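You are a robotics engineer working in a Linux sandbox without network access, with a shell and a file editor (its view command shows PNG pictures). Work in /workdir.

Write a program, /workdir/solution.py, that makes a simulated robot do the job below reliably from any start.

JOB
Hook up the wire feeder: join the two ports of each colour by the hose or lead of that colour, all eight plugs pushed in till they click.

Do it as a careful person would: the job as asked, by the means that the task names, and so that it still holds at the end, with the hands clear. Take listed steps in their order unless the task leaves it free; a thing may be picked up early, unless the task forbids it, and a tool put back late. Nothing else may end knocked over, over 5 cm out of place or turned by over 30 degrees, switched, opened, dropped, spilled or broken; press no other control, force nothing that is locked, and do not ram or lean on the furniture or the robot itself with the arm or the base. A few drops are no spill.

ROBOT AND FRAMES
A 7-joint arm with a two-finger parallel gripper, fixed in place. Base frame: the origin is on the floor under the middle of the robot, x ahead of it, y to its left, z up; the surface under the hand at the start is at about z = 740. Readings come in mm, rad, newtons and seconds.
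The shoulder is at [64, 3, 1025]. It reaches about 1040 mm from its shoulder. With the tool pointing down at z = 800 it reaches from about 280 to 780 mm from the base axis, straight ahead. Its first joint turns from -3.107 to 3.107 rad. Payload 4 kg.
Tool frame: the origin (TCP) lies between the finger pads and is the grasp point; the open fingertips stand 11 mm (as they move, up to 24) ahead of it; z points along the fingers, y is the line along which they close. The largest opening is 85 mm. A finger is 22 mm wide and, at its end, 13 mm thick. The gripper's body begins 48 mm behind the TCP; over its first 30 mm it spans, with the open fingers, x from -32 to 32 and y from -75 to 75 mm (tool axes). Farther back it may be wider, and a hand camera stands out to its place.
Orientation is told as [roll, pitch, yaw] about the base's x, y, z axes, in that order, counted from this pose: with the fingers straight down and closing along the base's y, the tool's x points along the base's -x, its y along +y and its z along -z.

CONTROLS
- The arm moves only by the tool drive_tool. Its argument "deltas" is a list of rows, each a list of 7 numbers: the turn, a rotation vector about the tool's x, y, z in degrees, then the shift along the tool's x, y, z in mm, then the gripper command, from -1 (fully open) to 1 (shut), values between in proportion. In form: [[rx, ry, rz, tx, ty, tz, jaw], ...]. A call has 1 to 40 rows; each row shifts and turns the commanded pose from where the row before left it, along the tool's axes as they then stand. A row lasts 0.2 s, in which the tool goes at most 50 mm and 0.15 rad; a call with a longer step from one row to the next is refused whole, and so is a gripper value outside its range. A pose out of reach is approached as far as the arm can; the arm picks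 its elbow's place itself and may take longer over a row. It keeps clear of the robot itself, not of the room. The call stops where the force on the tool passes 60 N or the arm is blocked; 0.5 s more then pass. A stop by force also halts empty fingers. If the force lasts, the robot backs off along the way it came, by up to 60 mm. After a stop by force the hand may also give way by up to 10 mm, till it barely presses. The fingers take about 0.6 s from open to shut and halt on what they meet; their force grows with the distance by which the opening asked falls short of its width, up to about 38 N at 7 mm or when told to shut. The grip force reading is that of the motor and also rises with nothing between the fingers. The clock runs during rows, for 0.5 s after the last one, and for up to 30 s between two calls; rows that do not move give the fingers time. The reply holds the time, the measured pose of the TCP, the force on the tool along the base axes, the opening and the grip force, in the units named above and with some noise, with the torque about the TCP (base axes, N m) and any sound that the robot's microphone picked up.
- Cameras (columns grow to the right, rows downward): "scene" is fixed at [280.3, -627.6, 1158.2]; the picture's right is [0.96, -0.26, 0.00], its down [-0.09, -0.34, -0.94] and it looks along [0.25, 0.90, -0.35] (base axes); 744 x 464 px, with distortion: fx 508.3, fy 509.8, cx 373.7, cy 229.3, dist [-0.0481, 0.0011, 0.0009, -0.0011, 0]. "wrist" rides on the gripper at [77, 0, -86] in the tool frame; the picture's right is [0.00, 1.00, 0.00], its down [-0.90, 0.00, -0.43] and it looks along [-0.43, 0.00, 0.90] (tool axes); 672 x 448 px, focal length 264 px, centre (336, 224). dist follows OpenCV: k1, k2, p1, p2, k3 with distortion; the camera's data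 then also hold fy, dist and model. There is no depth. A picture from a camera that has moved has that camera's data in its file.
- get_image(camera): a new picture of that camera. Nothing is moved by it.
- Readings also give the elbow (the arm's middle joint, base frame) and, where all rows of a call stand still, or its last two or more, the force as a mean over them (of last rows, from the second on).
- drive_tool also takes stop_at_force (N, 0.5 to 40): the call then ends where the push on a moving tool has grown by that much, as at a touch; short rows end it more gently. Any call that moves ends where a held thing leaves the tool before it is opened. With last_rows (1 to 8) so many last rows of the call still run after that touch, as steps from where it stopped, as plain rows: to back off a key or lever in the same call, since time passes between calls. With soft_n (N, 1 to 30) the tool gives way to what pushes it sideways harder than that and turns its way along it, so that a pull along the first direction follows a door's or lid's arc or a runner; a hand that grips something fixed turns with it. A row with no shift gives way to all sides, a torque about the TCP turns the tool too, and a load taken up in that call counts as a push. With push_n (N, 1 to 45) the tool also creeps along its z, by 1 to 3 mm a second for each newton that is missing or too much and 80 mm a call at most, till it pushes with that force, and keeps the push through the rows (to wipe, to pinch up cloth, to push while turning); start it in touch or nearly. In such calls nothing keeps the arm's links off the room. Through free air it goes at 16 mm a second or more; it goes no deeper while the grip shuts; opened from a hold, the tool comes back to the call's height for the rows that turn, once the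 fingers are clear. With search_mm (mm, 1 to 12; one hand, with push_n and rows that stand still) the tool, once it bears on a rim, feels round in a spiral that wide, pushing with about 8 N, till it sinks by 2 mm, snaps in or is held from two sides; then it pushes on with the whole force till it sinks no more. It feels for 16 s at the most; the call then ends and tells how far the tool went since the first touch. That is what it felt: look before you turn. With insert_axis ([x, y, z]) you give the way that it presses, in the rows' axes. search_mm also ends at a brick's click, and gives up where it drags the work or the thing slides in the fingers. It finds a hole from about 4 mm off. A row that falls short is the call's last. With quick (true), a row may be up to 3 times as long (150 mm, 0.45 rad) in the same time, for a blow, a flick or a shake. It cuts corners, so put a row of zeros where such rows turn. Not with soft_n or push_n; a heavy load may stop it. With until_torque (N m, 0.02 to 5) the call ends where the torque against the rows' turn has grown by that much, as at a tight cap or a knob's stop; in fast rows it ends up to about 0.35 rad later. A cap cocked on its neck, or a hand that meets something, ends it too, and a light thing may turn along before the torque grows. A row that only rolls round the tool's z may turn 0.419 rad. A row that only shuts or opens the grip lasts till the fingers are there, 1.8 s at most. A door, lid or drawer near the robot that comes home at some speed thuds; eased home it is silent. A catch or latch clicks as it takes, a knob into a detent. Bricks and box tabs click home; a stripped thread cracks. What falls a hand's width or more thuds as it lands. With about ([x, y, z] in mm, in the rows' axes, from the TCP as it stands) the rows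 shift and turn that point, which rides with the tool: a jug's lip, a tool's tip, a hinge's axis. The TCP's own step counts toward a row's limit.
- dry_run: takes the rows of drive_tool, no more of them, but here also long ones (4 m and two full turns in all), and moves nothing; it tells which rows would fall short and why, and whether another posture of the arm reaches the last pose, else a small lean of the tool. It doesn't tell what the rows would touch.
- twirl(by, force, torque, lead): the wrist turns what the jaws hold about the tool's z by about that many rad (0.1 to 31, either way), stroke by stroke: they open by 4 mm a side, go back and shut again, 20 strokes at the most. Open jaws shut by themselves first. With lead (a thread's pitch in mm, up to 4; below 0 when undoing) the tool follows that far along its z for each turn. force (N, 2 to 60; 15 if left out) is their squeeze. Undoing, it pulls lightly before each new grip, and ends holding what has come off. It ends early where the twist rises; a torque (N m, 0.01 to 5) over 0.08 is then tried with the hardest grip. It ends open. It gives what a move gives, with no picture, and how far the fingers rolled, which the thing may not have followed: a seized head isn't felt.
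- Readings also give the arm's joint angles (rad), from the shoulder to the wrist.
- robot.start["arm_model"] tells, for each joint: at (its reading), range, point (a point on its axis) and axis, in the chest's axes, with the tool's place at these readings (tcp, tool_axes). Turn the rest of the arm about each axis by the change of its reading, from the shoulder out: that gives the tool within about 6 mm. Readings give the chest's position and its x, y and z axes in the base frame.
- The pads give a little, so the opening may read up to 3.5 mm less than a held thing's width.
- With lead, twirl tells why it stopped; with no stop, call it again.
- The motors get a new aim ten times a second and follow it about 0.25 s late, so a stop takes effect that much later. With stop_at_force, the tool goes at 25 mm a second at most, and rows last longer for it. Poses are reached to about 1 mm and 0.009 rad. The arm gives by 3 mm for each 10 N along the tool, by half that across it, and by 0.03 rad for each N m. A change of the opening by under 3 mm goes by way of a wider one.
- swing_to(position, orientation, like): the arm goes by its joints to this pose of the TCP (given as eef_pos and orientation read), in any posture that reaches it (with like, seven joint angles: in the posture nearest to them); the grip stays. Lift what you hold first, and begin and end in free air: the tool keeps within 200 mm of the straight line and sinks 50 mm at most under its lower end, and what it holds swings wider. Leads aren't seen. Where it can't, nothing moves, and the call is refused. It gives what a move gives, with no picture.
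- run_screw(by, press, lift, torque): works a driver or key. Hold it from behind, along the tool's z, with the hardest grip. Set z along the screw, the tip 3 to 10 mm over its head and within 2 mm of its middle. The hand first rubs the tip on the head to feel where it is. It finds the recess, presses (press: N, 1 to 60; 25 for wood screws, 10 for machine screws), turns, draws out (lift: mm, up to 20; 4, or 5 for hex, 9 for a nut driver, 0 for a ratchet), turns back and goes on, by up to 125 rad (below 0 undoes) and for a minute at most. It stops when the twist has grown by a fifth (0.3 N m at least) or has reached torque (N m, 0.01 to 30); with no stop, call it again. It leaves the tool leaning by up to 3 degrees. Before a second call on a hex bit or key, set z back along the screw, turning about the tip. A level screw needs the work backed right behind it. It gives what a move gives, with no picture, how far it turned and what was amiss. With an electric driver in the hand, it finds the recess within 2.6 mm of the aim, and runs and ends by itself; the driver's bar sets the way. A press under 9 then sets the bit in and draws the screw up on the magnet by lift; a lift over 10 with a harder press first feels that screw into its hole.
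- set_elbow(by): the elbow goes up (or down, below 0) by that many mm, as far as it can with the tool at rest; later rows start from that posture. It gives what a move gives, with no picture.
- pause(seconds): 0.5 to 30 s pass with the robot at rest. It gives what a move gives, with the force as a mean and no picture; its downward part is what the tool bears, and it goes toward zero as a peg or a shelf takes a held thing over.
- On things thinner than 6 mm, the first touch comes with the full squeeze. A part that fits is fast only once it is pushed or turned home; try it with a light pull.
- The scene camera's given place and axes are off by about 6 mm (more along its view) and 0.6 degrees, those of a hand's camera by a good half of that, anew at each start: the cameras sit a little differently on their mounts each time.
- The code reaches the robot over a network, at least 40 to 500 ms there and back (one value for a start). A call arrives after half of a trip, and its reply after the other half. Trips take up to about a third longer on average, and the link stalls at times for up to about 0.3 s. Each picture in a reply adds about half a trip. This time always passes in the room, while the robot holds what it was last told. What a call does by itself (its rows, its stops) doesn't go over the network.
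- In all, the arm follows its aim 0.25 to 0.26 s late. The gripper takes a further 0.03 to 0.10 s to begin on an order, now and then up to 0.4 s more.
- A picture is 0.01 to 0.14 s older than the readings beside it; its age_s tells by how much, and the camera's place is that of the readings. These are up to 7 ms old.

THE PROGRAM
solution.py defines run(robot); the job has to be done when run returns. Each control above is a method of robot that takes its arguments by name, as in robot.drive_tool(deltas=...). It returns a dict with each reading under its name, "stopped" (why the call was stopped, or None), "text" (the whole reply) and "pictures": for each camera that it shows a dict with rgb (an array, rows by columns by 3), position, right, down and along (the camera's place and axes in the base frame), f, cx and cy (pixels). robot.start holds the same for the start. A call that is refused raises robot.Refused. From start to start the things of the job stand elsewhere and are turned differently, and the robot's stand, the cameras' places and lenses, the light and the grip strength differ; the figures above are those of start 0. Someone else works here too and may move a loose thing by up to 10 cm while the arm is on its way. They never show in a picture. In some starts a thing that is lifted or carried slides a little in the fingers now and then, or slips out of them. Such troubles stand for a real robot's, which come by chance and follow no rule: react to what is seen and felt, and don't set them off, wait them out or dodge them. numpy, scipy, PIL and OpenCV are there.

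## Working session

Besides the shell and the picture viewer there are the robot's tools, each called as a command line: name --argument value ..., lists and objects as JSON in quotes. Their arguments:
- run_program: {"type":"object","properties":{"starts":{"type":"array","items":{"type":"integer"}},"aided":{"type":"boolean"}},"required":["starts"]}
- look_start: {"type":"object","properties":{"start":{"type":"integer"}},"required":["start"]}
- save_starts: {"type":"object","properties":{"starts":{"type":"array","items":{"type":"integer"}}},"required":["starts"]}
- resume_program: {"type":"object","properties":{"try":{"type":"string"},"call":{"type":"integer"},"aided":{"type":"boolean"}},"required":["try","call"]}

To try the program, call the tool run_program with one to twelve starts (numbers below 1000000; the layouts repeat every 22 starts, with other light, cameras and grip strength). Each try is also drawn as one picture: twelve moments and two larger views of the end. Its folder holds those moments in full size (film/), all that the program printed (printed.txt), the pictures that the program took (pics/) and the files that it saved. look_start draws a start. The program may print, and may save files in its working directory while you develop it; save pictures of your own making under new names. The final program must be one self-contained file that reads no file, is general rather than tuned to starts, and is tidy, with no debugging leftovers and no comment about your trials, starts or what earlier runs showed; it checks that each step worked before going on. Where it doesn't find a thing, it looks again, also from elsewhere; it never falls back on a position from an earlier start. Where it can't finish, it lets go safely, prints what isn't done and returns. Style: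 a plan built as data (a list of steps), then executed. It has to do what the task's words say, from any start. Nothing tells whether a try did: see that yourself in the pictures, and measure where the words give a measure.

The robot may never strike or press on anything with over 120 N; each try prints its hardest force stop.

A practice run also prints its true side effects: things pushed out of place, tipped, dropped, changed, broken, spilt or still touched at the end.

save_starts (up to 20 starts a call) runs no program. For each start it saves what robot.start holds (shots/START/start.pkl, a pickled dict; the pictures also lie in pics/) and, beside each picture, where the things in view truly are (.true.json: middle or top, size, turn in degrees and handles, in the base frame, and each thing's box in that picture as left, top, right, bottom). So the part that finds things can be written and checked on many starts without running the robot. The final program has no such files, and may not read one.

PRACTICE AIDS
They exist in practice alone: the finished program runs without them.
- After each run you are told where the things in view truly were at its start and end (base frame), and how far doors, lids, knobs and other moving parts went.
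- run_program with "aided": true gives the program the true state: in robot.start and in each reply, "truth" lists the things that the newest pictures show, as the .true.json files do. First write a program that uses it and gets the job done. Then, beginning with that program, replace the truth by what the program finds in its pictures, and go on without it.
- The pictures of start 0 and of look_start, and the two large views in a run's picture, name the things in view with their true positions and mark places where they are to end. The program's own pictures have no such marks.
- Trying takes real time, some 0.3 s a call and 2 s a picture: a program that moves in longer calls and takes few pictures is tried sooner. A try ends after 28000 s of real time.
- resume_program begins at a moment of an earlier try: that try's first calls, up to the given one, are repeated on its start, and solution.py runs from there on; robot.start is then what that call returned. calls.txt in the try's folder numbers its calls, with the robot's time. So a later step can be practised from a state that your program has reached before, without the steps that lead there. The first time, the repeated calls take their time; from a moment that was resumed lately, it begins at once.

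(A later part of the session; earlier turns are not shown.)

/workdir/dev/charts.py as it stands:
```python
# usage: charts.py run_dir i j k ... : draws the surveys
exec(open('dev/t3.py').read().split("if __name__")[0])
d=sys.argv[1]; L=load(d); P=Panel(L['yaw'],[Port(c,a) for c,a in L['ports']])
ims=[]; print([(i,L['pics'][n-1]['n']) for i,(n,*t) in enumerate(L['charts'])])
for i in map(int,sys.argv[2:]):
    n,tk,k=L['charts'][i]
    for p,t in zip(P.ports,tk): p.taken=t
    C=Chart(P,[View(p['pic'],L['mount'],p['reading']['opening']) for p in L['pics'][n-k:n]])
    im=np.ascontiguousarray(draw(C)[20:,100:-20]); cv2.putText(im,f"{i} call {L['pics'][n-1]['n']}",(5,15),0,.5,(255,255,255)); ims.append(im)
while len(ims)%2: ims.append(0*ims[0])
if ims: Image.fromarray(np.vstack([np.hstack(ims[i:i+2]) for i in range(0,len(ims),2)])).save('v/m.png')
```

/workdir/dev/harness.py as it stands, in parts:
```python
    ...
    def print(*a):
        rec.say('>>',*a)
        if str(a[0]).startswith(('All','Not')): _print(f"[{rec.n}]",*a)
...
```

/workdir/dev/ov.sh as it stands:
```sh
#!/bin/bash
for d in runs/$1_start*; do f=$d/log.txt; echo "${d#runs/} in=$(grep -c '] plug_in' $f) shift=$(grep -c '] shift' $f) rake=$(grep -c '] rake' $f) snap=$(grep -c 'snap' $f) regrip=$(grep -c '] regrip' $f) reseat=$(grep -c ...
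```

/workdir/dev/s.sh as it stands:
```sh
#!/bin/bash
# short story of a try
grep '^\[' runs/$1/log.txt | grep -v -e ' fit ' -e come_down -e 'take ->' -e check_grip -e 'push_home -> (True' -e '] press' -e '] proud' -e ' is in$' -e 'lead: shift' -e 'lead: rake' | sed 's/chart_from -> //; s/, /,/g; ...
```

run_program --starts '[71,77,74,89,93,95,99,104,90,97]'

```text
start 71: the program ran to its end; ended at 989 s after 487 calls; force stops 0; side effects: none; picture: runs/025_start71/film.png
truly, at the start (base frame, mm): red water hose middle [579.0, 393.0, 744.0]; red hose plug middle [597.0, 554.0, 749.0], turned -5.0 degrees; red hose plug middle [571.0, 230.0, 749.0], turned 175.0 degrees; blue water hose middle [424.0, 337.0, 744.0]; blue hose plug middle [478.0, 522.0, 749.0], turned -11.0 degrees; blue hose plug middle [402.0, 145.0, 749.0], turned 169.0 degrees; green gas hose middle [600.0, -13.0, 744.0]; green hose plug middle [583.0, 148.0, 749.0], turned 8.0 degrees; green hose plug middle [625.0, -174.0, 749.0], turned -172.0 degrees; yellow control lead middle [449.0, 35.0, 744.0]; yellow plug middle [514.0, 217.0, 749.0], turned -15.0 degrees; yellow plug middle [416.0, -156.0, 749.0], turned 165.0 degrees
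truly, at the end (base frame, mm): red water hose middle [547.0, 325.0, 772.0]; red hose plug middle [638.0, 365.0, 780.0], turned -90.0 degrees; red hose plug middle [637.0, 286.0, 780.0], turned -89.0 degrees; blue water hose middle [560.0, 293.0, 769.0]; blue hose plug middle [637.0, 423.0, 780.0], turned -87.0 degrees; blue hose plug middle [637.0, 228.0, 780.0], turned -88.0 degrees; green gas hose middle [546.0, 79.0, 770.0]; green hose plug middle [638.0, 113.0, 780.0], turned -90.0 degrees; green hose plug middle [637.0, 40.0, 780.0], turned -90.0 degrees; yellow control lead middle [561.0, 95.0, 778.0]; yellow plug middle [637.0, 172.0, 780.0], turned -92.0 degrees; yellow plug middle [637.0, -39.0, 780.0], turned -92.0 degrees
[487] All eight plugs are in.

start 77: the program ran to its end; ended at 922 s after 477 calls; force stops 0; side effects: none; picture: runs/025_start77/film.png
truly, at the start (base frame, mm): red water hose middle [641.0, 456.0, 744.0]; red hose plug middle [688.0, 611.0, 749.0], turned -15.0 degrees; red hose plug middle [603.0, 298.0, 749.0], turned 165.0 degrees; blue water hose middle [432.0, 347.0, 744.0]; blue hose plug middle [499.0, 529.0, 749.0], turned -15.0 degrees; blue hose plug middle [396.0, 158.0, 749.0], turned 165.0 degrees; green gas hose middle [602.0, 2.0, 744.0]; green hose plug middle [581.0, 163.0, 749.0], turned 9.0 degrees; green hose plug middle [632.0, -158.0, 749.0], turned -171.0 degrees; yellow control lead middle [467.0, 78.0, 744.0]; yellow plug middle [465.0, 271.0, 749.0], turned 6.0 degrees; yellow plug middle [502.0, -112.0, 749.0], turned -175.0 degrees
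truly, at the end (base frame, mm): red water hose middle [547.0, 324.0, 772.0]; red hose plug middle [638.0, 365.0, 780.0], turned -90.0 degrees; red hose plug middle [637.0, 286.0, 780.0], turned -89.0 degrees; blue water hose middle [560.0, 293.0, 769.0]; blue hose plug middle [637.0, 423.0, 780.0], turned -87.0 degrees; blue hose plug middle [637.0, 228.0, 780.0], turned -88.0 degrees; green gas hose middle [546.0, 80.0, 769.0]; green hose plug middle [637.0, 113.0, 780.0], turned -91.0 degrees; green hose plug middle [637.0, 40.0, 780.0], turned -90.0 degrees; yellow control lead middle [561.0, 97.0, 777.0]; yellow plug middle [637.0, 171.0, 780.0], turned -92.0 degrees; yellow plug middle [637.0, -39.0, 780.0], turned -93.0 degrees
[477] All eight plugs are in.

start 74: the program ran to its end; ended at 719 s after 327 calls; force stops 0; side effects: none; picture: runs/025_start74/film.png
truly, at the start (base frame, mm): red water hose middle [614.0, 376.0, 744.0]; red hose plug middle [664.0, 531.0, 749.0], turned -16.0 degrees; red hose plug middle [573.0, 219.0, 749.0], turned 164.0 degrees; blue water hose middle [401.0, 331.0, 744.0]; blue hose plug middle [426.0, 523.0, 749.0], turned -2.0 degrees; blue hose plug middle [410.0, 138.0, 749.0], turned 178.0 degrees; green gas hose middle [486.0, 4.0, 744.0]; green hose plug middle [491.0, 166.0, 749.0], turned 0.0 degrees; green hose plug middle [491.0, -159.0, 749.0], turned 180.0 degrees; yellow control lead middle [620.0, -15.0, 744.0]; yellow plug middle [623.0, 178.0, 749.0], turned 4.0 degrees; yellow plug middle [649.0, -206.0, 749.0], turned -176.0 degrees
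truly, at the end (base frame, mm): red water hose middle [547.0, 325.0, 771.0]; red hose plug middle [638.0, 365.0, 780.0], turned -90.0 degrees; red hose plug middle [638.0, 287.0, 780.0], turned -90.0 degrees; blue water hose middle [540.0, 327.0, 773.0]; blue hose plug middle [637.0, 424.0, 780.0], turned -89.0 degrees; blue hose plug middle [637.0, 229.0, 780.0], turned -91.0 degrees; green gas hose middle [547.0, 79.0, 768.0]; green hose plug middle [637.0, 113.0, 780.0], turned -91.0 degrees; green hose plug middle [637.0, 40.0, 780.0], turned -90.0 degrees; yellow control lead middle [542.0, 65.0, 771.0]; yellow plug middle [638.0, 171.0, 780.0], turned -90.0 degrees; yellow plug middle [637.0, -40.0, 780.0], turned -91.0 degrees
[327] All eight plugs are in.

start 89: the program ran to its end; ended at 558 s after 275 calls; force stops 0; side effects: none; picture: runs/025_start89/film.png
truly, at the start (base frame, mm): red water hose middle [508.0, 311.0, 744.0]; red hose plug middle [546.0, 469.0, 749.0], turned -12.0 degrees; red hose plug middle [481.0, 151.0, 749.0], turned 168.0 degrees; blue water hose middle [389.0, 362.0, 744.0]; blue hose plug middle [398.0, 555.0, 749.0], turned 2.0 degrees; blue hose plug middle [413.0, 171.0, 749.0], turned -178.0 degrees; green gas hose middle [593.0, -37.0, 746.0]; green hose plug middle [551.0, 121.0, 749.0], turned 19.0 degrees; green hose plug middle [640.0, -193.0, 749.0], turned -167.0 degrees; yellow control lead middle [590.0, -94.0, 744.0]; yellow plug middle [625.0, 94.0, 749.0], turned -5.0 degrees; yellow plug middle [592.0, -286.0, 749.0], turned 176.0 degrees
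truly, at the end (base frame, mm): red water hose middle [547.0, 325.0, 771.0]; red hose plug middle [637.0, 365.0, 780.0], turned -90.0 degrees; red hose plug middle [637.0, 287.0, 780.0], turned -90.0 degrees; blue water hose middle [541.0, 327.0, 767.0]; blue hose plug middle [637.0, 425.0, 780.0], turned -90.0 degrees; blue hose plug middle [637.0, 229.0, 780.0], turned -91.0 degrees; green gas hose middle [546.0, 79.0, 772.0]; green hose plug middle [637.0, 113.0, 780.0], turned -90.0 degrees; green hose plug middle [637.0, 40.0, 780.0], turned -90.0 degrees; yellow control lead middle [543.0, 65.0, 766.0]; yellow plug middle [637.0, 171.0, 780.0], turned -90.0 degrees; yellow plug middle [637.0, -40.0, 780.0], turned -90.0 degrees
[275] All eight plugs are in.

start 93: the program ran to its end; ended at 931 s after 482 calls; force stops 0; side effects: none; picture: runs/025_start93/film.png
truly, at the start (base frame, mm): red water hose middle [579.0, 393.0, 744.0]; red hose plug middle [597.0, 554.0, 749.0], turned -5.0 degrees; red hose plug middle [571.0, 230.0, 749.0], turned 175.0 degrees; blue water hose middle [424.0, 337.0, 744.0]; blue hose plug middle [478.0, 522.0, 749.0], turned -11.0 degrees; blue hose plug middle [402.0, 145.0, 749.0], turned 169.0 degrees; green gas hose middle [600.0, -13.0, 744.0]; green hose plug middle [583.0, 148.0, 749.0], turned 8.0 degrees; green hose plug middle [625.0, -174.0, 749.0], turned -172.0 degrees; yellow control lead middle [449.0, 35.0, 744.0]; yellow plug middle [514.0, 217.0, 749.0], turned -15.0 degrees; yellow plug middle [416.0, -156.0, 749.0], turned 165.0 degrees
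truly, at the end (base frame, mm): red water hose middle [547.0, 325.0, 772.0]; red hose plug middle [638.0, 365.0, 780.0], turned -90.0 degrees; red hose plug middle [638.0, 287.0, 780.0], turned -90.0 degrees; blue water hose middle [541.0, 327.0, 766.0]; blue hose plug middle [638.0, 425.0, 780.0], turned -90.0 degrees; blue hose plug middle [637.0, 229.0, 780.0], turned -91.0 degrees; green gas hose middle [547.0, 75.0, 771.0]; green hose plug middle [637.0, 113.0, 780.0], turned -91.0 degrees; green hose plug middle [637.0, 40.0, 780.0], turned -90.0 degrees; yellow control lead middle [541.0, 70.0, 769.0]; yellow plug middle [637.0, 170.0, 780.0], turned -88.0 degrees; yellow plug middle [637.0, -40.0, 780.0], turned -91.0 degrees
[482] All eight plugs are in.

start 95: the program ran to its end; ended at 580 s after 300 calls; force stops 0; side effects: none; picture: runs/025_start95/film.png
truly, at the start (base frame, mm): red water hose middle [572.0, 444.0, 744.0]; red hose plug middle [617.0, 600.0, 749.0], turned -14.0 degrees; red hose plug middle [536.0, 285.0, 749.0], turned 166.0 degrees; blue water hose middle [404.0, 374.0, 744.0]; blue hose plug middle [436.0, 565.0, 749.0], turned -5.0 degrees; blue hose plug middle [405.0, 181.0, 749.0], turned 175.0 degrees; green gas hose middle [537.0, -53.0, 744.0]; green hose plug middle [564.0, 107.0, 749.0], turned -8.0 degrees; green hose plug middle [519.0, -215.0, 749.0], turned 172.0 degrees; yellow control lead middle [430.0, -37.0, 744.0]; yellow plug middle [485.0, 148.0, 749.0], turned -12.0 degrees; yellow plug middle [406.0, -229.0, 749.0], turned 168.0 degrees
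truly, at the end (base frame, mm): red water hose middle [497.0, 324.0, 771.0]; red hose plug middle [588.0, 365.0, 780.0], turned -90.0 degrees; red hose plug middle [588.0, 286.0, 780.0], turned -89.0 degrees; blue water hose middle [491.0, 326.0, 766.0]; blue hose plug middle [588.0, 425.0, 780.0], turned -90.0 degrees; blue hose plug middle [588.0, 229.0, 780.0], turned -90.0 degrees; green gas hose middle [497.0, 79.0, 768.0]; green hose plug middle [587.0, 113.0, 780.0], turned -90.0 degrees; green hose plug middle [587.0, 40.0, 780.0], turned -90.0 degrees; yellow control lead middle [492.0, 66.0, 770.0]; yellow plug middle [587.0, 170.0, 780.0], turned -89.0 degrees; yellow plug middle [587.0, -40.0, 780.0], turned -90.0 degrees
[300] All eight plugs are in.

start 99: the program ran to its end; ended at 838 s after 383 calls; force stops 0; side effects: none; picture: runs/025_start99/film.png
truly, at the start (base frame, mm): red water hose middle [641.0, 456.0, 744.0]; red hose plug middle [688.0, 611.0, 749.0], turned -15.0 degrees; red hose plug middle [603.0, 298.0, 749.0], turned 165.0 degrees; blue water hose middle [432.0, 347.0, 744.0]; blue hose plug middle [499.0, 529.0, 749.0], turned -15.0 degrees; blue hose plug middle [396.0, 158.0, 749.0], turned 165.0 degrees; green gas hose middle [602.0, 2.0, 744.0]; green hose plug middle [581.0, 163.0, 749.0], turned 9.0 degrees; green hose plug middle [632.0, -158.0, 749.0], turned -171.0 degrees; yellow control lead middle [467.0, 78.0, 744.0]; yellow plug middle [465.0, 271.0, 749.0], turned 6.0 degrees; yellow plug middle [502.0, -112.0, 749.0], turned -175.0 degrees
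truly, at the end (base frame, mm): red water hose middle [547.0, 325.0, 772.0]; red hose plug middle [638.0, 365.0, 780.0], turned -90.0 degrees; red hose plug middle [638.0, 287.0, 780.0], turned -90.0 degrees; blue water hose middle [541.0, 327.0, 768.0]; blue hose plug middle [638.0, 425.0, 780.0], turned -90.0 degrees; blue hose plug middle [637.0, 229.0, 780.0], turned -91.0 degrees; green gas hose middle [547.0, 79.0, 768.0]; green hose plug middle [637.0, 113.0, 780.0], turned -91.0 degrees; green hose plug middle [637.0, 40.0, 780.0], turned -90.0 degrees; yellow control lead middle [542.0, 65.0, 770.0]; yellow plug middle [637.0, 170.0, 780.0], turned -89.0 degrees; yellow plug middle [637.0, -40.0, 780.0], turned -90.0 degrees
[383] All eight plugs are in.

start 104: the program ran to its end; ended at 1134 s after 591 calls; force stops 0; side effects: none; picture: runs/025_start104/film.png
truly, at the start (base frame, mm): red water hose middle [347.0, 406.0, 744.0]; red hose plug middle [227.0, 516.0, 749.0], turned 49.0 degrees; red hose plug middle [473.0, 303.0, 749.0], turned -131.0 degrees; blue water hose middle [251.0, 271.0, 744.0]; blue hose plug middle [100.0, 391.0, 749.0], turned 57.0 degrees; blue hose plug middle [421.0, 179.0, 749.0], turned -124.0 degrees; green gas hose middle [643.0, 120.0, 744.0]; green hose plug middle [522.0, 230.0, 749.0], turned 49.0 degrees; green hose plug middle [768.0, 18.0, 749.0], turned -131.0 degrees; yellow control lead middle [446.0, 40.0, 744.0]; yellow plug middle [334.0, 197.0, 749.0], turned 40.0 degrees; yellow plug middle [583.0, -97.0, 749.0], turned -140.0 degrees
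truly, at the end (base frame, mm): red water hose middle [366.0, 338.0, 769.0]; red hose plug middle [404.0, 426.0, 779.0], turned -46.0 degrees; red hose plug middle [460.0, 371.0, 780.0], turned -45.0 degrees; blue water hose middle [367.0, 328.0, 767.0]; blue hose plug middle [362.0, 468.0, 780.0], turned -44.0 degrees; blue hose plug middle [501.0, 330.0, 780.0], turned -45.0 degrees; green gas hose middle [539.0, 164.0, 769.0]; green hose plug middle [583.0, 248.0, 780.0], turned -45.0 degrees; green hose plug middle [635.0, 196.0, 780.0], turned -45.0 degrees; yellow control lead middle [553.0, 143.0, 769.0]; yellow plug middle [542.0, 289.0, 780.0], turned -44.0 degrees; yellow plug middle [691.0, 140.0, 780.0], turned -45.0 degrees
[591] All eight plugs are in.

start 90: the program ran to its end; ended at 741 s after 316 calls; force stops 0; side effects: none; picture: runs/025_start90/film.png
truly, at the start (base frame, mm): red water hose middle [593.0, 437.0, 744.0]; red hose plug middle [576.0, 598.0, 749.0], turned 8.0 degrees; red hose plug middle [620.0, 276.0, 749.0], turned -172.0 degrees; blue water hose middle [502.0, 466.0, 744.0]; blue hose plug middle [489.0, 659.0, 749.0], turned 9.0 degrees; blue hose plug middle [547.0, 278.0, 749.0], turned -171.0 degrees; green gas hose middle [628.0, -33.0, 744.0]; green hose plug middle [625.0, 129.0, 749.0], turned 2.0 degrees; green hose plug middle [639.0, -196.0, 749.0], turned -178.0 degrees; yellow control lead middle [430.0, -36.0, 744.0]; yellow plug middle [461.0, 155.0, 749.0], turned -5.0 degrees; yellow plug middle [430.0, -229.0, 749.0], turned 175.0 degrees
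truly, at the end (base frame, mm): red water hose middle [547.0, 325.0, 770.0]; red hose plug middle [638.0, 365.0, 780.0], turned -90.0 degrees; red hose plug middle [638.0, 286.0, 780.0], turned -89.0 degrees; blue water hose middle [541.0, 327.0, 766.0]; blue hose plug middle [638.0, 425.0, 780.0], turned -90.0 degrees; blue hose plug middle [637.0, 229.0, 780.0], turned -91.0 degrees; green gas hose middle [551.0, 91.0, 771.0]; green hose plug middle [637.0, 113.0, 780.0], turned -91.0 degrees; green hose plug middle [637.0, 40.0, 780.0], turned -90.0 degrees; yellow control lead middle [542.0, 72.0, 773.0]; yellow plug middle [637.0, 170.0, 780.0], turned -88.0 degrees; yellow plug middle [637.0, -40.0, 780.0], turned -91.0 degrees
[316] All eight plugs are in.

start 97: the program ran to its end; ended at 647 s after 307 calls; force stops 0; side effects: none; picture: runs/025_start97/film.png
truly, at the start (base frame, mm): red water hose middle [577.0, 449.0, 744.0]; red hose plug middle [574.0, 612.0, 749.0], turned 3.0 degrees; red hose plug middle [589.0, 287.0, 749.0], turned -177.0 degrees; blue water hose middle [474.0, 436.0, 744.0]; blue hose plug middle [435.0, 625.0, 749.0], turned 17.0 degrees; blue hose plug middle [544.0, 256.0, 749.0], turned -164.0 degrees; green gas hose middle [620.0, -65.0, 744.0]; green hose plug middle [608.0, 97.0, 749.0], turned 6.0 degrees; green hose plug middle [641.0, -226.0, 749.0], turned -174.0 degrees; yellow control lead middle [472.0, 80.0, 744.0]; yellow plug middle [436.0, 270.0, 749.0], turned 16.0 degrees; yellow plug middle [539.0, -101.0, 749.0], turned -164.0 degrees
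truly, at the end (base frame, mm): red water hose middle [547.0, 326.0, 771.0]; red hose plug middle [638.0, 365.0, 780.0], turned -90.0 degrees; red hose plug middle [638.0, 287.0, 780.0], turned -90.0 degrees; blue water hose middle [540.0, 326.0, 767.0]; blue hose plug middle [637.0, 424.0, 780.0], turned -89.0 degrees; blue hose plug middle [637.0, 229.0, 780.0], turned -91.0 degrees; green gas hose middle [547.0, 78.0, 768.0]; green hose plug middle [637.0, 113.0, 780.0], turned -90.0 degrees; green hose plug middle [637.0, 39.0, 780.0], turned -89.0 degrees; yellow control lead middle [542.0, 65.0, 771.0]; yellow plug middle [637.0, 170.0, 780.0], turned -89.0 degrees; yellow plug middle [637.0, -40.0, 780.0], turned -91.0 degrees
[307] All eight plugs are in.
```

```bash
cd /workdir && dev/ov.sh 025 12
```

```text
025_start104 in=14 shift=10 rake=0 snap=8 regrip=0 reseat=1 thud=0 proud=0.4 0.2 0.3 -0.5 0.5 -0.2 0.8 0.3 
      [55 111s] >> RESCUE yellow plug_in 100 (-331, 290, 749.7)
      [172 351s] >> connect: something is under the fingers beside the red plug
      [188 376s] >> connect: something is under the fingers beside the red plug
      [207 404s] >> connect: something is under the fingers beside the red plug
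      [268 509s] >> connect: something is under the fingers beside the red plug
      [371 703s] >> connect: something is under the fingers beside the red plug
      [387 729s] >> connect: something is under the fingers beside the red plug
025_start71 in=8 shift=9 rake=0 snap=8 regrip=1 reseat=1 thud=0 proud=-0.6 0.0 0.1 1.0 0.8 0.6 0.6 0.7 
      [231 468s] >> connect: the hand or the lead has snagged
      [255 520s] >> connect: the hand or the lead has snagged
      [275 560s] >> connect: the hand or the lead has snagged
      [298 603s] >> connect: the hand or the lead has snagged
      [320 650s] >> connect: the hand or the lead has snagged
      [341 689s] >> connect: the hand or the lead has snagged
      [417 847s] >> inspect: a plug stood proud of its port
025_start74 in=8 shift=3 rake=0 snap=8 regrip=0 reseat=0 thud=0 proud=-0.3 -0.2 -0.2 -0.4 0.2 -0.0 0.1 0.1 
025_start77 in=8 shift=10 rake=0 snap=8 regrip=0 reseat=1 thud=0 proud=-0.6 -0.1 0.3 0.5 0.3 0.1 0.1 0.6 
      [232 460s] >> connect: the hand or the lead has snagged
      [252 497s] >> connect: the hand or the lead has snagged
      [272 532s] >> connect: the hand or the lead has snagged
      [293 573s] >> connect: the hand or the lead has snagged
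      [316 611s] >> connect: the hand or the lead has snagged
      [337 649s] >> connect: the hand or the lead has snagged
      [411 794s] >> inspect: a plug stood proud of its port
025_start89 in=8 shift=1 rake=0 snap=8 regrip=1 reseat=0 thud=0 proud=0.1 0.1 -0.3 -0.7 0.3 0.1 0.0 -0.2 
025_start90 in=8 shift=3 rake=0 snap=8 regrip=0 reseat=0 thud=0 proud=-0.0 0.1 0.0 -0.1 0.3 0.3 0.3 0.1 
      [102 240s] >> RESCUE yellow plug_in 142 (-52, 293, 748.7)
025_start93 in=9 shift=9 rake=0 snap=8 regrip=1 reseat=1 thud=0 proud=-0.1 -0.3 -0.2 -0.0 -0.1 -0.1 -0.1 0.4 
      [69 144s] >> connect: the green plug does not sit well in the fingers
      [246 482s] >> connect: the hand or the lead has snagged
      [266 517s] >> connect: the hand or the lead has snagged
      [288 554s] >> connect: the hand or the lead has snagged
      [310 591s] >> connect: the hand or the lead has snagged
      [330 629s] >> connect: the hand or the lead has snagged
      [472 917s] >> inspect: a plug stood proud of its port
025_start95 in=8 shift=1 rake=0 snap=8 regrip=3 reseat=0 thud=0 proud=0.3 0.3 0.3 0.5 0.8 0.7 0.4 -0.1 
025_start97 in=8 shift=3 rake=0 snap=8 regrip=2 reseat=0 thud=0 proud=0.0 0.2 -0.1 -0.1 -0.0 -0.3 0.3 0.2 
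025_start99 in=8 shift=6 rake=0 snap=8 regrip=0 reseat=0 thud=0 proud=-0.4 -0.2 0.5 0.3 -0.0 -0.4 -0.3 -0.5 
      [242 530s] >> connect: the hand or the lead has snagged
```

```bash
cd /workdir && dev/s.sh 025_start71 70 28; python3 dev/charts.py runs/025_start71 7 8 9 13 14 15
```

```text
[220 446s] shift ('yellow',(-31,137,765),-6,22.0,'->',(-56,136,765),33)
[231 468s] >> connect: the hand or the lead has snagged
[243 486s] b[(320,182,84),(-46,248,-102)] y[]
[243 486s] shift ('yellow',(-35,206,765),3,22.0,'->',(-124,163,765),76)
[255 520s] >> connect: the hand or the lead has snagged
[267 538s] b[(321,182,84),(-47,248,-102)] y[]
[267 538s] shift ('yellow',(-30,173,765),7,22.0,'->',(-86,158,765),52)
[275 560s] >> connect: the hand or the lead has snagged
[287 578s] b[(320,182,84),(-48,248,-102)] y[]
[287 578s] shift ('yellow',(-30,128,765),163,22.0,'->',(-51,128,765),212)
[298 603s] >> connect: the hand or the lead has snagged
[310 624s] b[(320,182,84),(-47,248,-102)] y[]
[310 624s] shift ('yellow',(-21,206,765),5,22.0,'->',(-124,163,765),76)
[320 650s] >> connect: the hand or the lead has snagged
[332 668s] b[(320,182,84),(-48,248,-102)] y[]
[332 668s] shift ('yellow',(-23,170,765),3,22.0,'->',(-90,150,765),59)
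[341 689s] >> connect: the hand or the lead has snagged
[353 707s] b[(320,182,84),(-47,248,-102)] y[]
[353 707s] plug_in ('blue',(-47,248,749),'->',(30,0,780))
[357 715s] measure -> ((-48,248,749),0,'tilt',12.0,'w',28.0,'roll',0.0,'perch',False)
[362 723s] hold -> (array([ 0.1, 0. ,17.5]),np.float64(-11))
[381 771s] b[(284,214,102)] y[]
[381 771s] plug_in ('blue',(284,214,749),'->',(226,0,780))
[385 779s] measure -> ((283,214,749),0,'tilt',12.0,'w',28.0,'roll',0.0,'perch',False)
[392 789s] hold -> (array([ 0.2, 0. ,17.5]),np.float64(-12))
[410 829s] reseat ('yellow',np.float64(3))
[413 838s] hold -> (array([-0.2, 0. ,15.5]),np.float64(-12))
[417 847s] >> inspect: a plug stood proud of its port
[434 870s] y[]
[434 870s] shift ('yellow',(84,277,765),-3,22.0,'->',(-215,165,765),90)
[457 928s] y[(-237,177,-102)]
[457 928s] plug_in ('yellow',(-237,177,749),'->',(-239,0,780))
[461 936s] measure -> ((-239,175,749),0,'tilt',12.0,'w',28.0,'roll',0.0,'perch',False)
[468 946s] hold -> (array([-0.6, 0. ,17.5]),np.float64(-11))
[487 989s] >> All eight plugs are in.
[(0, 28), (1, 58), (2, 91), (3, 121), (4, 143), (5, 165), (6, 191), (7, 220), (8, 243), (9, 267), (10, 287), (11, 310), (12, 332), (13, 353), (14, 381), (15, 434), (16, 457)]
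```

View /workdir/v/m.png

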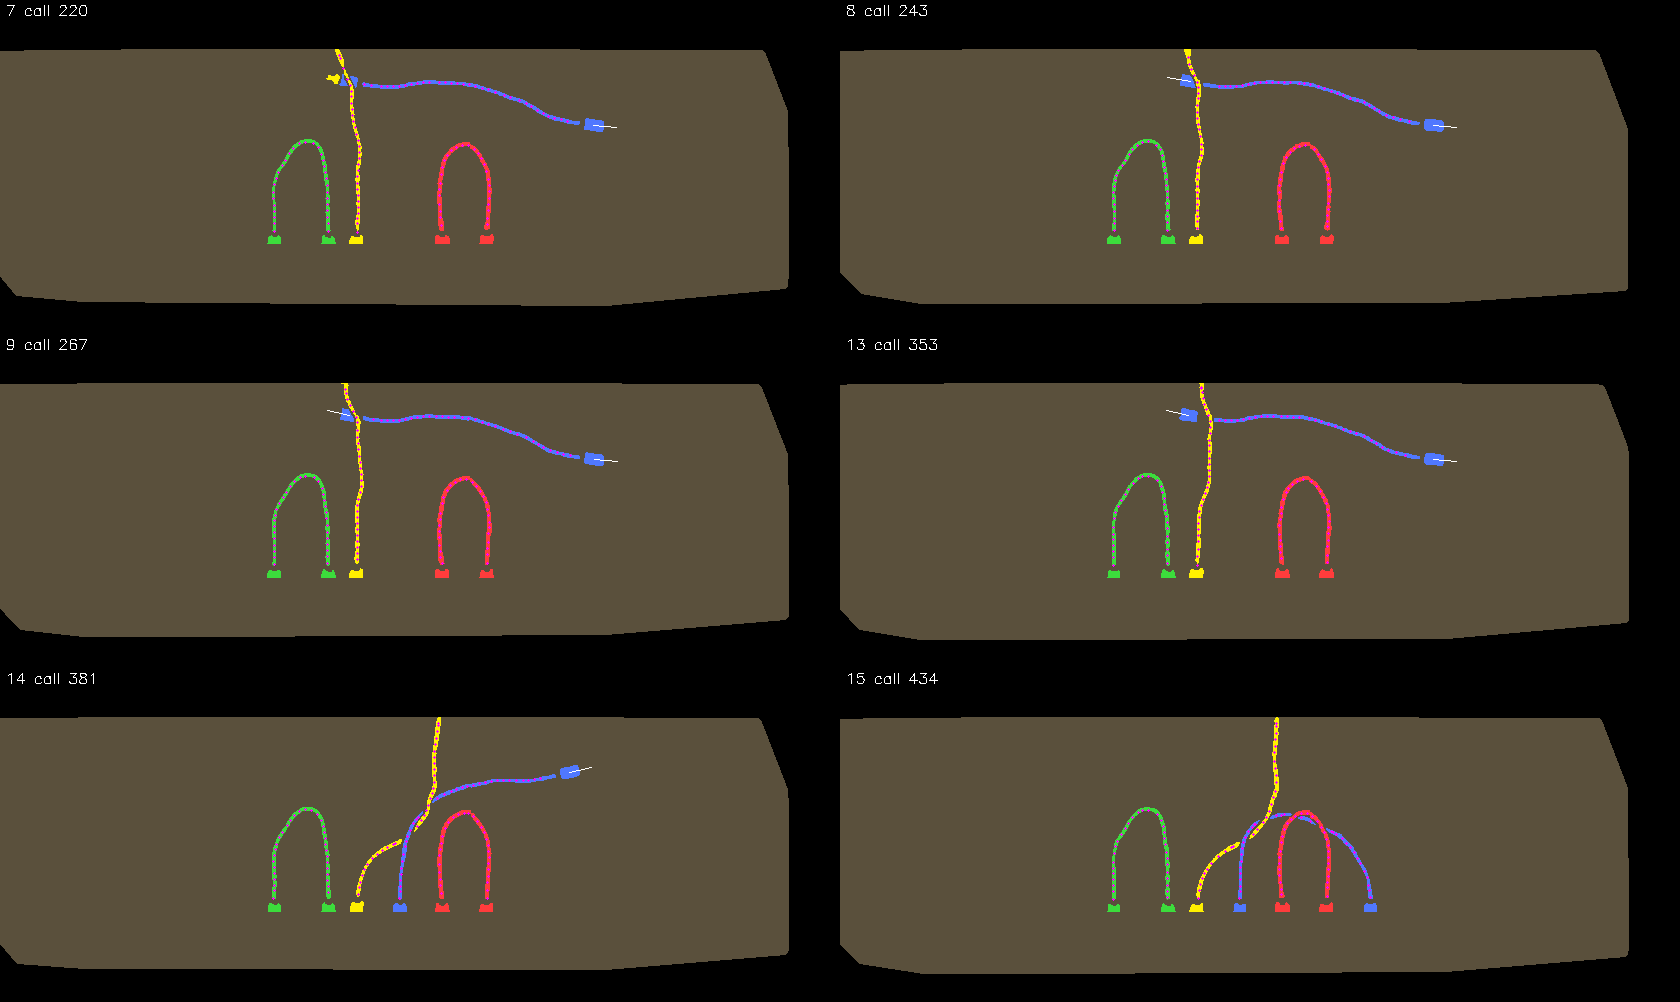

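```bash
cd /workdir && for n in 220 243 267 310; do awk -v n=$n '$1>=n+1 && $1<=n+12 && $1 ~ /^[0-9]+$/' runs/025_start71/log.txt | grep -A2 ' drive 1 ' | head -3 | cut -c1-150; echo; done; dev/s.sh 025_start77 70 26 | grep -e shift -e '>>' | head -20
```

```text
   229 460.7 drive 1  p[513.8, 170.3, 766.0] o[0.0, -12.0, -5.7] F[0.3, -0.6, 0.9] w5.0 q6=-0.724 q7=-1.562 
   230 464.4 drive 40 stop_at_force=8.0 p[528.6, 170.3, 825.8] o[0.1, -11.9, -5.7] F[2.2, 0.7, -4.2] w5.0 q6=-0.845 q7=-1.372 stopped in row 15: the f
   231 468.4 drive 16 stop_at_force=8.0 p[512.8, 171.6, 768.2] o[-0.2, -12.4, -5.7] F[2.5, -0.1, -0.6] w5.0 q6=-0.709 q7=-1.566 

   252 502.1 drive 1  p[447.2, 170.0, 766.0] o[-0.2, -11.9, 2.3] F[0.8, 0.5, 0.1] w4.7 q6=-0.576 q7=-1.656 
   253 510.3 drive 40 stop_at_force=8.0 p[482.8, 113.0, 860.7] o[-0.2, -12.2, 48.8] F[5.1, 2.5, -5.0] w4.7 q6=-0.853 q7=-0.258 stopped in row 37: the 
   254 519.0 drive 40 stop_at_force=8.0 p[445.6, 169.0, 773.2] o[-0.3, -11.7, 3.5] F[0.7, 0.5, -0.3] w4.7 q6=-0.567 q7=-1.59 

   273 550.8 drive 1  p[478.2, 176.7, 765.8] o[-0.1, -12.1, 6.9] F[-0.2, -0.2, 0.4] w4.7 q6=-0.56 q7=-1.431 
   274 555.2 drive 40 stop_at_force=8.0 p[498.2, 173.7, 840.7] o[-0.1, -12.0, 6.9] F[3.1, 0.2, -4.1] w4.7 q6=-0.744 q7=-1.138 stopped in row 18: the f
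   275 560.1 drive 21 stop_at_force=8.0 p[477.6, 175.8, 766.2] o[-0.1, -12.0, 6.9] F[0.6, -0.1, -0.2] w4.7 q6=-0.543 q7=-1.419 

   318 639.7 drive 1  p[445.8, 183.7, 766.0] o[-0.3, -12.2, 4.1] F[-0.1, 0.8, 0.1] w5.5 q6=-0.403 q7=-1.52 
   319 644.5 drive 40 stop_at_force=8.0 p[466.0, 182.7, 850.2] o[-0.3, -12.1, 4.0] F[5.2, -0.1, -3.1] w4.4 q6=-0.66 q7=-1.157 stopped in row 20: the f
   320 649.7 drive 22 stop_at_force=8.0 p[443.5, 184.2, 767.6] o[-0.2, -12.1, 4.4] F[1.8, -0.8, 0.0] w6.1 q6=-0.4 q7=-1.501 

[224 435s] shift ('yellow',(-47,219,764),0,22.0,'->',(-109,195,764),56)
[232 460s] >> connect: the hand or the lead has snagged
[244 477s] shift ('yellow',(-43,187,765),11,22.0,'->',(-97,166,765),58)
[252 497s] >> connect: the hand or the lead has snagged
[264 514s] shift ('yellow',(-32,149,765),-1,22.0,'->',(-68,143,765),43)
[272 532s] >> connect: the hand or the lead has snagged
[284 550s] shift ('yellow',(-31,215,765),0,22.0,'->',(-105,193,765),54)
[293 573s] >> connect: the hand or the lead has snagged
[305 590s] shift ('yellow',(-33,118,765),-9,22.0,'->',(-63,112,765),53)
[316 611s] >> connect: the hand or the lead has snagged
[328 627s] shift ('yellow',(-24,136,765),169,22.0,'->',(-53,137,765),212)
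[337 649s] >> connect: the hand or the lead has snagged
[411 794s] >> inspect: a plug stood proud of its port
[428 815s] shift ('yellow',(91,277,765),-3,22.0,'->',(-207,185,765),90)
[477 922s] >> All eight plugs are in.
```

```bash
cd /workdir && cat > dev/t11.py <<'EOF'
# shifts of anchored leads with no plug in sight: where gripped, what came of it
import re,glob,sys,ast
S={'y':(-239,-28),'g':(-159,-86),'b':(30,226),'r':(88,166)}
rows=[]
for f in sorted(sum((glob.glob(f'runs/{b}_start*/log.txt') for b in sys.argv[1:]),[])):
    ls=[l for l in open(f) if l.startswith('[') and re.search(r'\] (chart_from|shift|plug_in|>>)',l)]
    port={}
    for i,l in enumerate(ls):
        m=re.search(r"\] plug_in (.*)",l)
        if m: a=ast.literal_eval(m[1]); port.setdefault(a[0][0],a[3][0])
        m=re.search(r"\] shift (.*)",l)
        if not m: continue
        a=ast.literal_eval(m[1]); c=a[0][0]
        if c not in port: continue
        prev=[x for x in ls[:i] if 'chart_from' in x][-1]
        seen=c+'[]' not in prev
        nxt=ls[i+1] if i+1<len(ls) else ''
        res='snag' if 'snag' in nxt else 'other' if '>>' in nxt else ('noplug' if c+'[]' in nxt else 'plug')
        rows.append((seen,round(((a[1][0]-port[c])**2+a[1][1]**2)**.5),res))
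import collections
for seen in (False,True):
    t=collections.defaultdict(collections.Counter)
    for s,d,r in rows:
        if s==seen: t[d//25*25][r]+=1
    print('seen',seen); [print('  ',k,dict(t[k])) for k in sorted(t)]
EOF
python3 dev/t11.py 020 021 022 023 024 025; dev/s.sh 025_start104 90 4 | grep -v -e measure -e hold | head -50
```

```text
seen False
   50 {'other': 1}
   100 {'snag': 1}
   125 {'snag': 6}
   150 {'snag': 3}
   175 {'plug': 1, 'snag': 1}
   200 {'plug': 1, 'snag': 7}
   225 {'plug': 3, 'snag': 1}
   250 {'plug': 64, 'noplug': 2}
   275 {'plug': 21, 'noplug': 1}
   300 {'plug': 9}
seen True
   50 {'other': 1}
   75 {'other': 2}
   100 {'other': 2}
   125 {'other': 2, 'plug': 1}
   150 {'other': 1, 'plug': 3, 'snag': 1}
   175 {'plug': 19, 'noplug': 2}
   200 {'plug': 27}
   225 {'plug': 24}
   250 {'plug': 9, 'other': 1}
   275 {'plug': 2}
   300 {'plug': 3}
   325 {'plug': 1}
   425 {'plug': 1}
[55 111s] r[(350,75,90),(37,53,-84)] g[(-259,249,-120)] b[(353,254,102),(-15,179,-78)] y[(47,227,84),(-325,280,-102)]
[55 111s] >> RESCUE yellow plug_in 100 (-331,290,749)
[55 111s] plug_in ('yellow',(-325,280,749),'->',(-239,0,780))
[84 173s] r[(38,54,-84),(350,76,96)] g[(-259,248,-120)] b[(-14,180,-78),(353,254,102)] y[]
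[84 173s] plug_in ('green',(-259,248,749),'->',(-159,0,780))
[111 234s] r[(350,75,90),(38,53,-84)] b[(338,252,108),(-25,154,-72)] y[(-3,176,114)]
[111 234s] plug_in ('red',(350,75,749),'->',(166,0,780))
[142 297s] r[(-59,135,-84)] b[(326,247,102),(-36,157,-60)] y[(-15,183,120)]
[142 297s] shift ('red',(56,149,766),-86,22.0,'->',(65,180,766),-110)
[163 337s] r[(-45,150,-78)] b[(326,249,108)] y[(-11,187,120)]
[163 337s] plug_in ('red',(-45,150,749),'->',(88,0,780))
[172 351s] >> connect: something is under the fingers beside the red plug
[182 366s] r[(-45,149,-78)] b[(327,246,102)] y[(-12,189,126)]
[182 366s] plug_in ('red',(-45,149,749),'->',(88,0,780))
[188 376s] >> connect: something is under the fingers beside the red plug
[198 391s] r[(-45,150,-78)] b[(327,246,102)] y[(-11,189,126)]
[198 391s] plug_in ('red',(-45,150,749),'->',(88,0,780))
[207 404s] >> connect: something is under the fingers beside the red plug
[217 419s] r[(-44,149,-78)] b[(327,245,102)] y[(-11,189,126)]
[217 419s] shift ('red',(81,164,766),68,22.0,'->',(92,191,766),53)
[239 457s] r[(-25,154,-72)] b[(327,242,102)] y[(-11,189,126)]
[239 457s] shift ('red',(99,178,766),64,22.0,'->',(75,176,766),68)
[259 495s] r[(-45,150,-78)] b[(328,237,102)] y[(-11,189,126)]
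[259 495s] plug_in ('red',(-45,150,749),'->',(88,0,780))
[268 509s] >> connect: something is under the fingers beside the red plug
[278 524s] r[(-45,150,-78)] b[(327,237,102)] y[(-10,187,120)]
[278 524s] shift ('red',(78,166,766),-100,22.0,'->',(54,156,766),-110)
[298 563s] r[] b[(328,237,102)] y[(-7,184,120)]
[298 563s] shift ('red',(70,155,766),-102,22.0,'->',(115,171,766),-134)
[321 612s] r[(-8,162,-72)] b[(329,228,102)] y[(-6,184,120)]
[321 612s] shift ('red',(127,179,766),50,22.0,'->',(92,180,766),56)
[341 649s] r[(-36,149,-72)] b[(320,227,102),(-52,169,-84)] y[(-7,176,114)]
[341 649s] shift ('red',(101,167,766),61,22.0,'->',(65,145,766),88)
[362 689s] r[(-72,128,-90)] b[(320,224,102),(-53,168,-78)] y[(-7,177,114)]
[362 689s] plug_in ('red',(-72,128,749),'->',(88,0,780))
[371 703s] >> connect: something is under the fingers beside the red plug
[381 718s] r[(-68,127,-84)] b[(320,224,102),(-52,168,-84)] y[(-4,177,114)]
[381 718s] plug_in ('red',(-68,127,749),'->',(88,0,780))
[387 729s] >> connect: something is under the fingers beside the red plug
[397 744s] r[(-68,127,-84)] b[(320,225,102),(-51,168,-78)] y[(-4,178,114)]
[397 744s] plug_in ('blue',(320,225,749),'->',(226,0,780))
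[423 799s] r[(-68,127,-84)] b[(-54,158,-90)] y[(-4,174,114)]
[423 799s] shift ('blue',(134,162,766),-108,22.0,'->',(153,190,766),-125)
[445 842s] r[(-68,127,-84)] b[] y[(-3,177,114)]
[445 842s] shift ('blue',(70,185,766),105,22.0,'->',(95,177,766),70)
[468 889s] r[(-67,127,-84)] b[(-15,213,-96)] y[(0,159,102)]
[468 889s] plug_in ('blue',(-15,213,749),'->',(30,0,780))
[493 942s] r[(-68,126,-84)] y[(0,158,102)]
[493 942s] plug_in ('yellow',(0,158,749),'->',(-28,0,780))
[518 992s] reseat ('red',np.float64(1))
```

```bash
cd /workdir && python3 dev/charts.py runs/025_start104 1 3 4 5 13 14; grep -A14 '^\[163 ' runs/025_start104/log.txt | cut -c1-170 | tail -13
```

```text
[(0, 28), (1, 55), (2, 84), (3, 111), (4, 142), (5, 163), (6, 182), (7, 198), (8, 217), (9, 239), (10, 259), (11, 278), (12, 298), (13, 321), (14, 341), (15, 362), (16, 381), (17, 397), (18, 423), (19, 445), (20, 468), (21, 493), (22, 533), (23, 555)]
   165 picture 45 wrist
[165 342s] fit 1 (-46, 151, 749.1) -1.5 0.79 err None
   166 344.5 drive 4  p[454.4, 181.1, 821.7] o[-0.2, -12.1, -35.6] F[1.5, -0.2, 0.4] w27.6 q6=-0.661 q7=-1.768 
   167 picture 46 wrist
[167 344s] fit 2 (-45, 151, 750.1) -2.5 0.86 err None
[167 344s] measure -> ((-45, 151, 749.7), 0, 'tilt', 12.0, 'w', 28.0, 'roll', 0.0, 'perch', True)
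   168 346.2 drive 2  p[454.9, 181.3, 798.0] o[-0.1, -12.1, -35.1] F[-0.2, 0.0, -0.1] w27.6 q6=-0.595 q7=-1.812 
   169 347.2 drive 2  p[455.0, 181.2, 798.3] o[0.0, -12.1, -35.1] F[-0.9, -0.5, 0.2] w27.6 q6=-0.595 q7=-1.812 
   170 348.3 drive 2  p[453.8, 182.4, 798.1] o[0.4, -11.8, -34.7] F[0.3, 0.3, -0.1] w27.6 q6=-0.581 q7=-1.81 
   171 349.4 drive 2  p[453.5, 181.5, 798.6] o[0.0, -12.1, -35.1] F[-0.3, -0.1, -0.8] w27.6 q6=-0.595 q7=-1.815 
   172 351.0 drive 6 stop_at_force=4 p[454.0, 181.6, 788.5] o[-0.1, -12.0, -35.1] F[-0.5, 0.3, 0.5] w27.6 q6=-0.572 q7=-1.834 stopped in row 5: the force on the tool chan
[172 351s] come_down -> 22.2
[172 351s] >> connect: something is under the fingers beside the red plug
```

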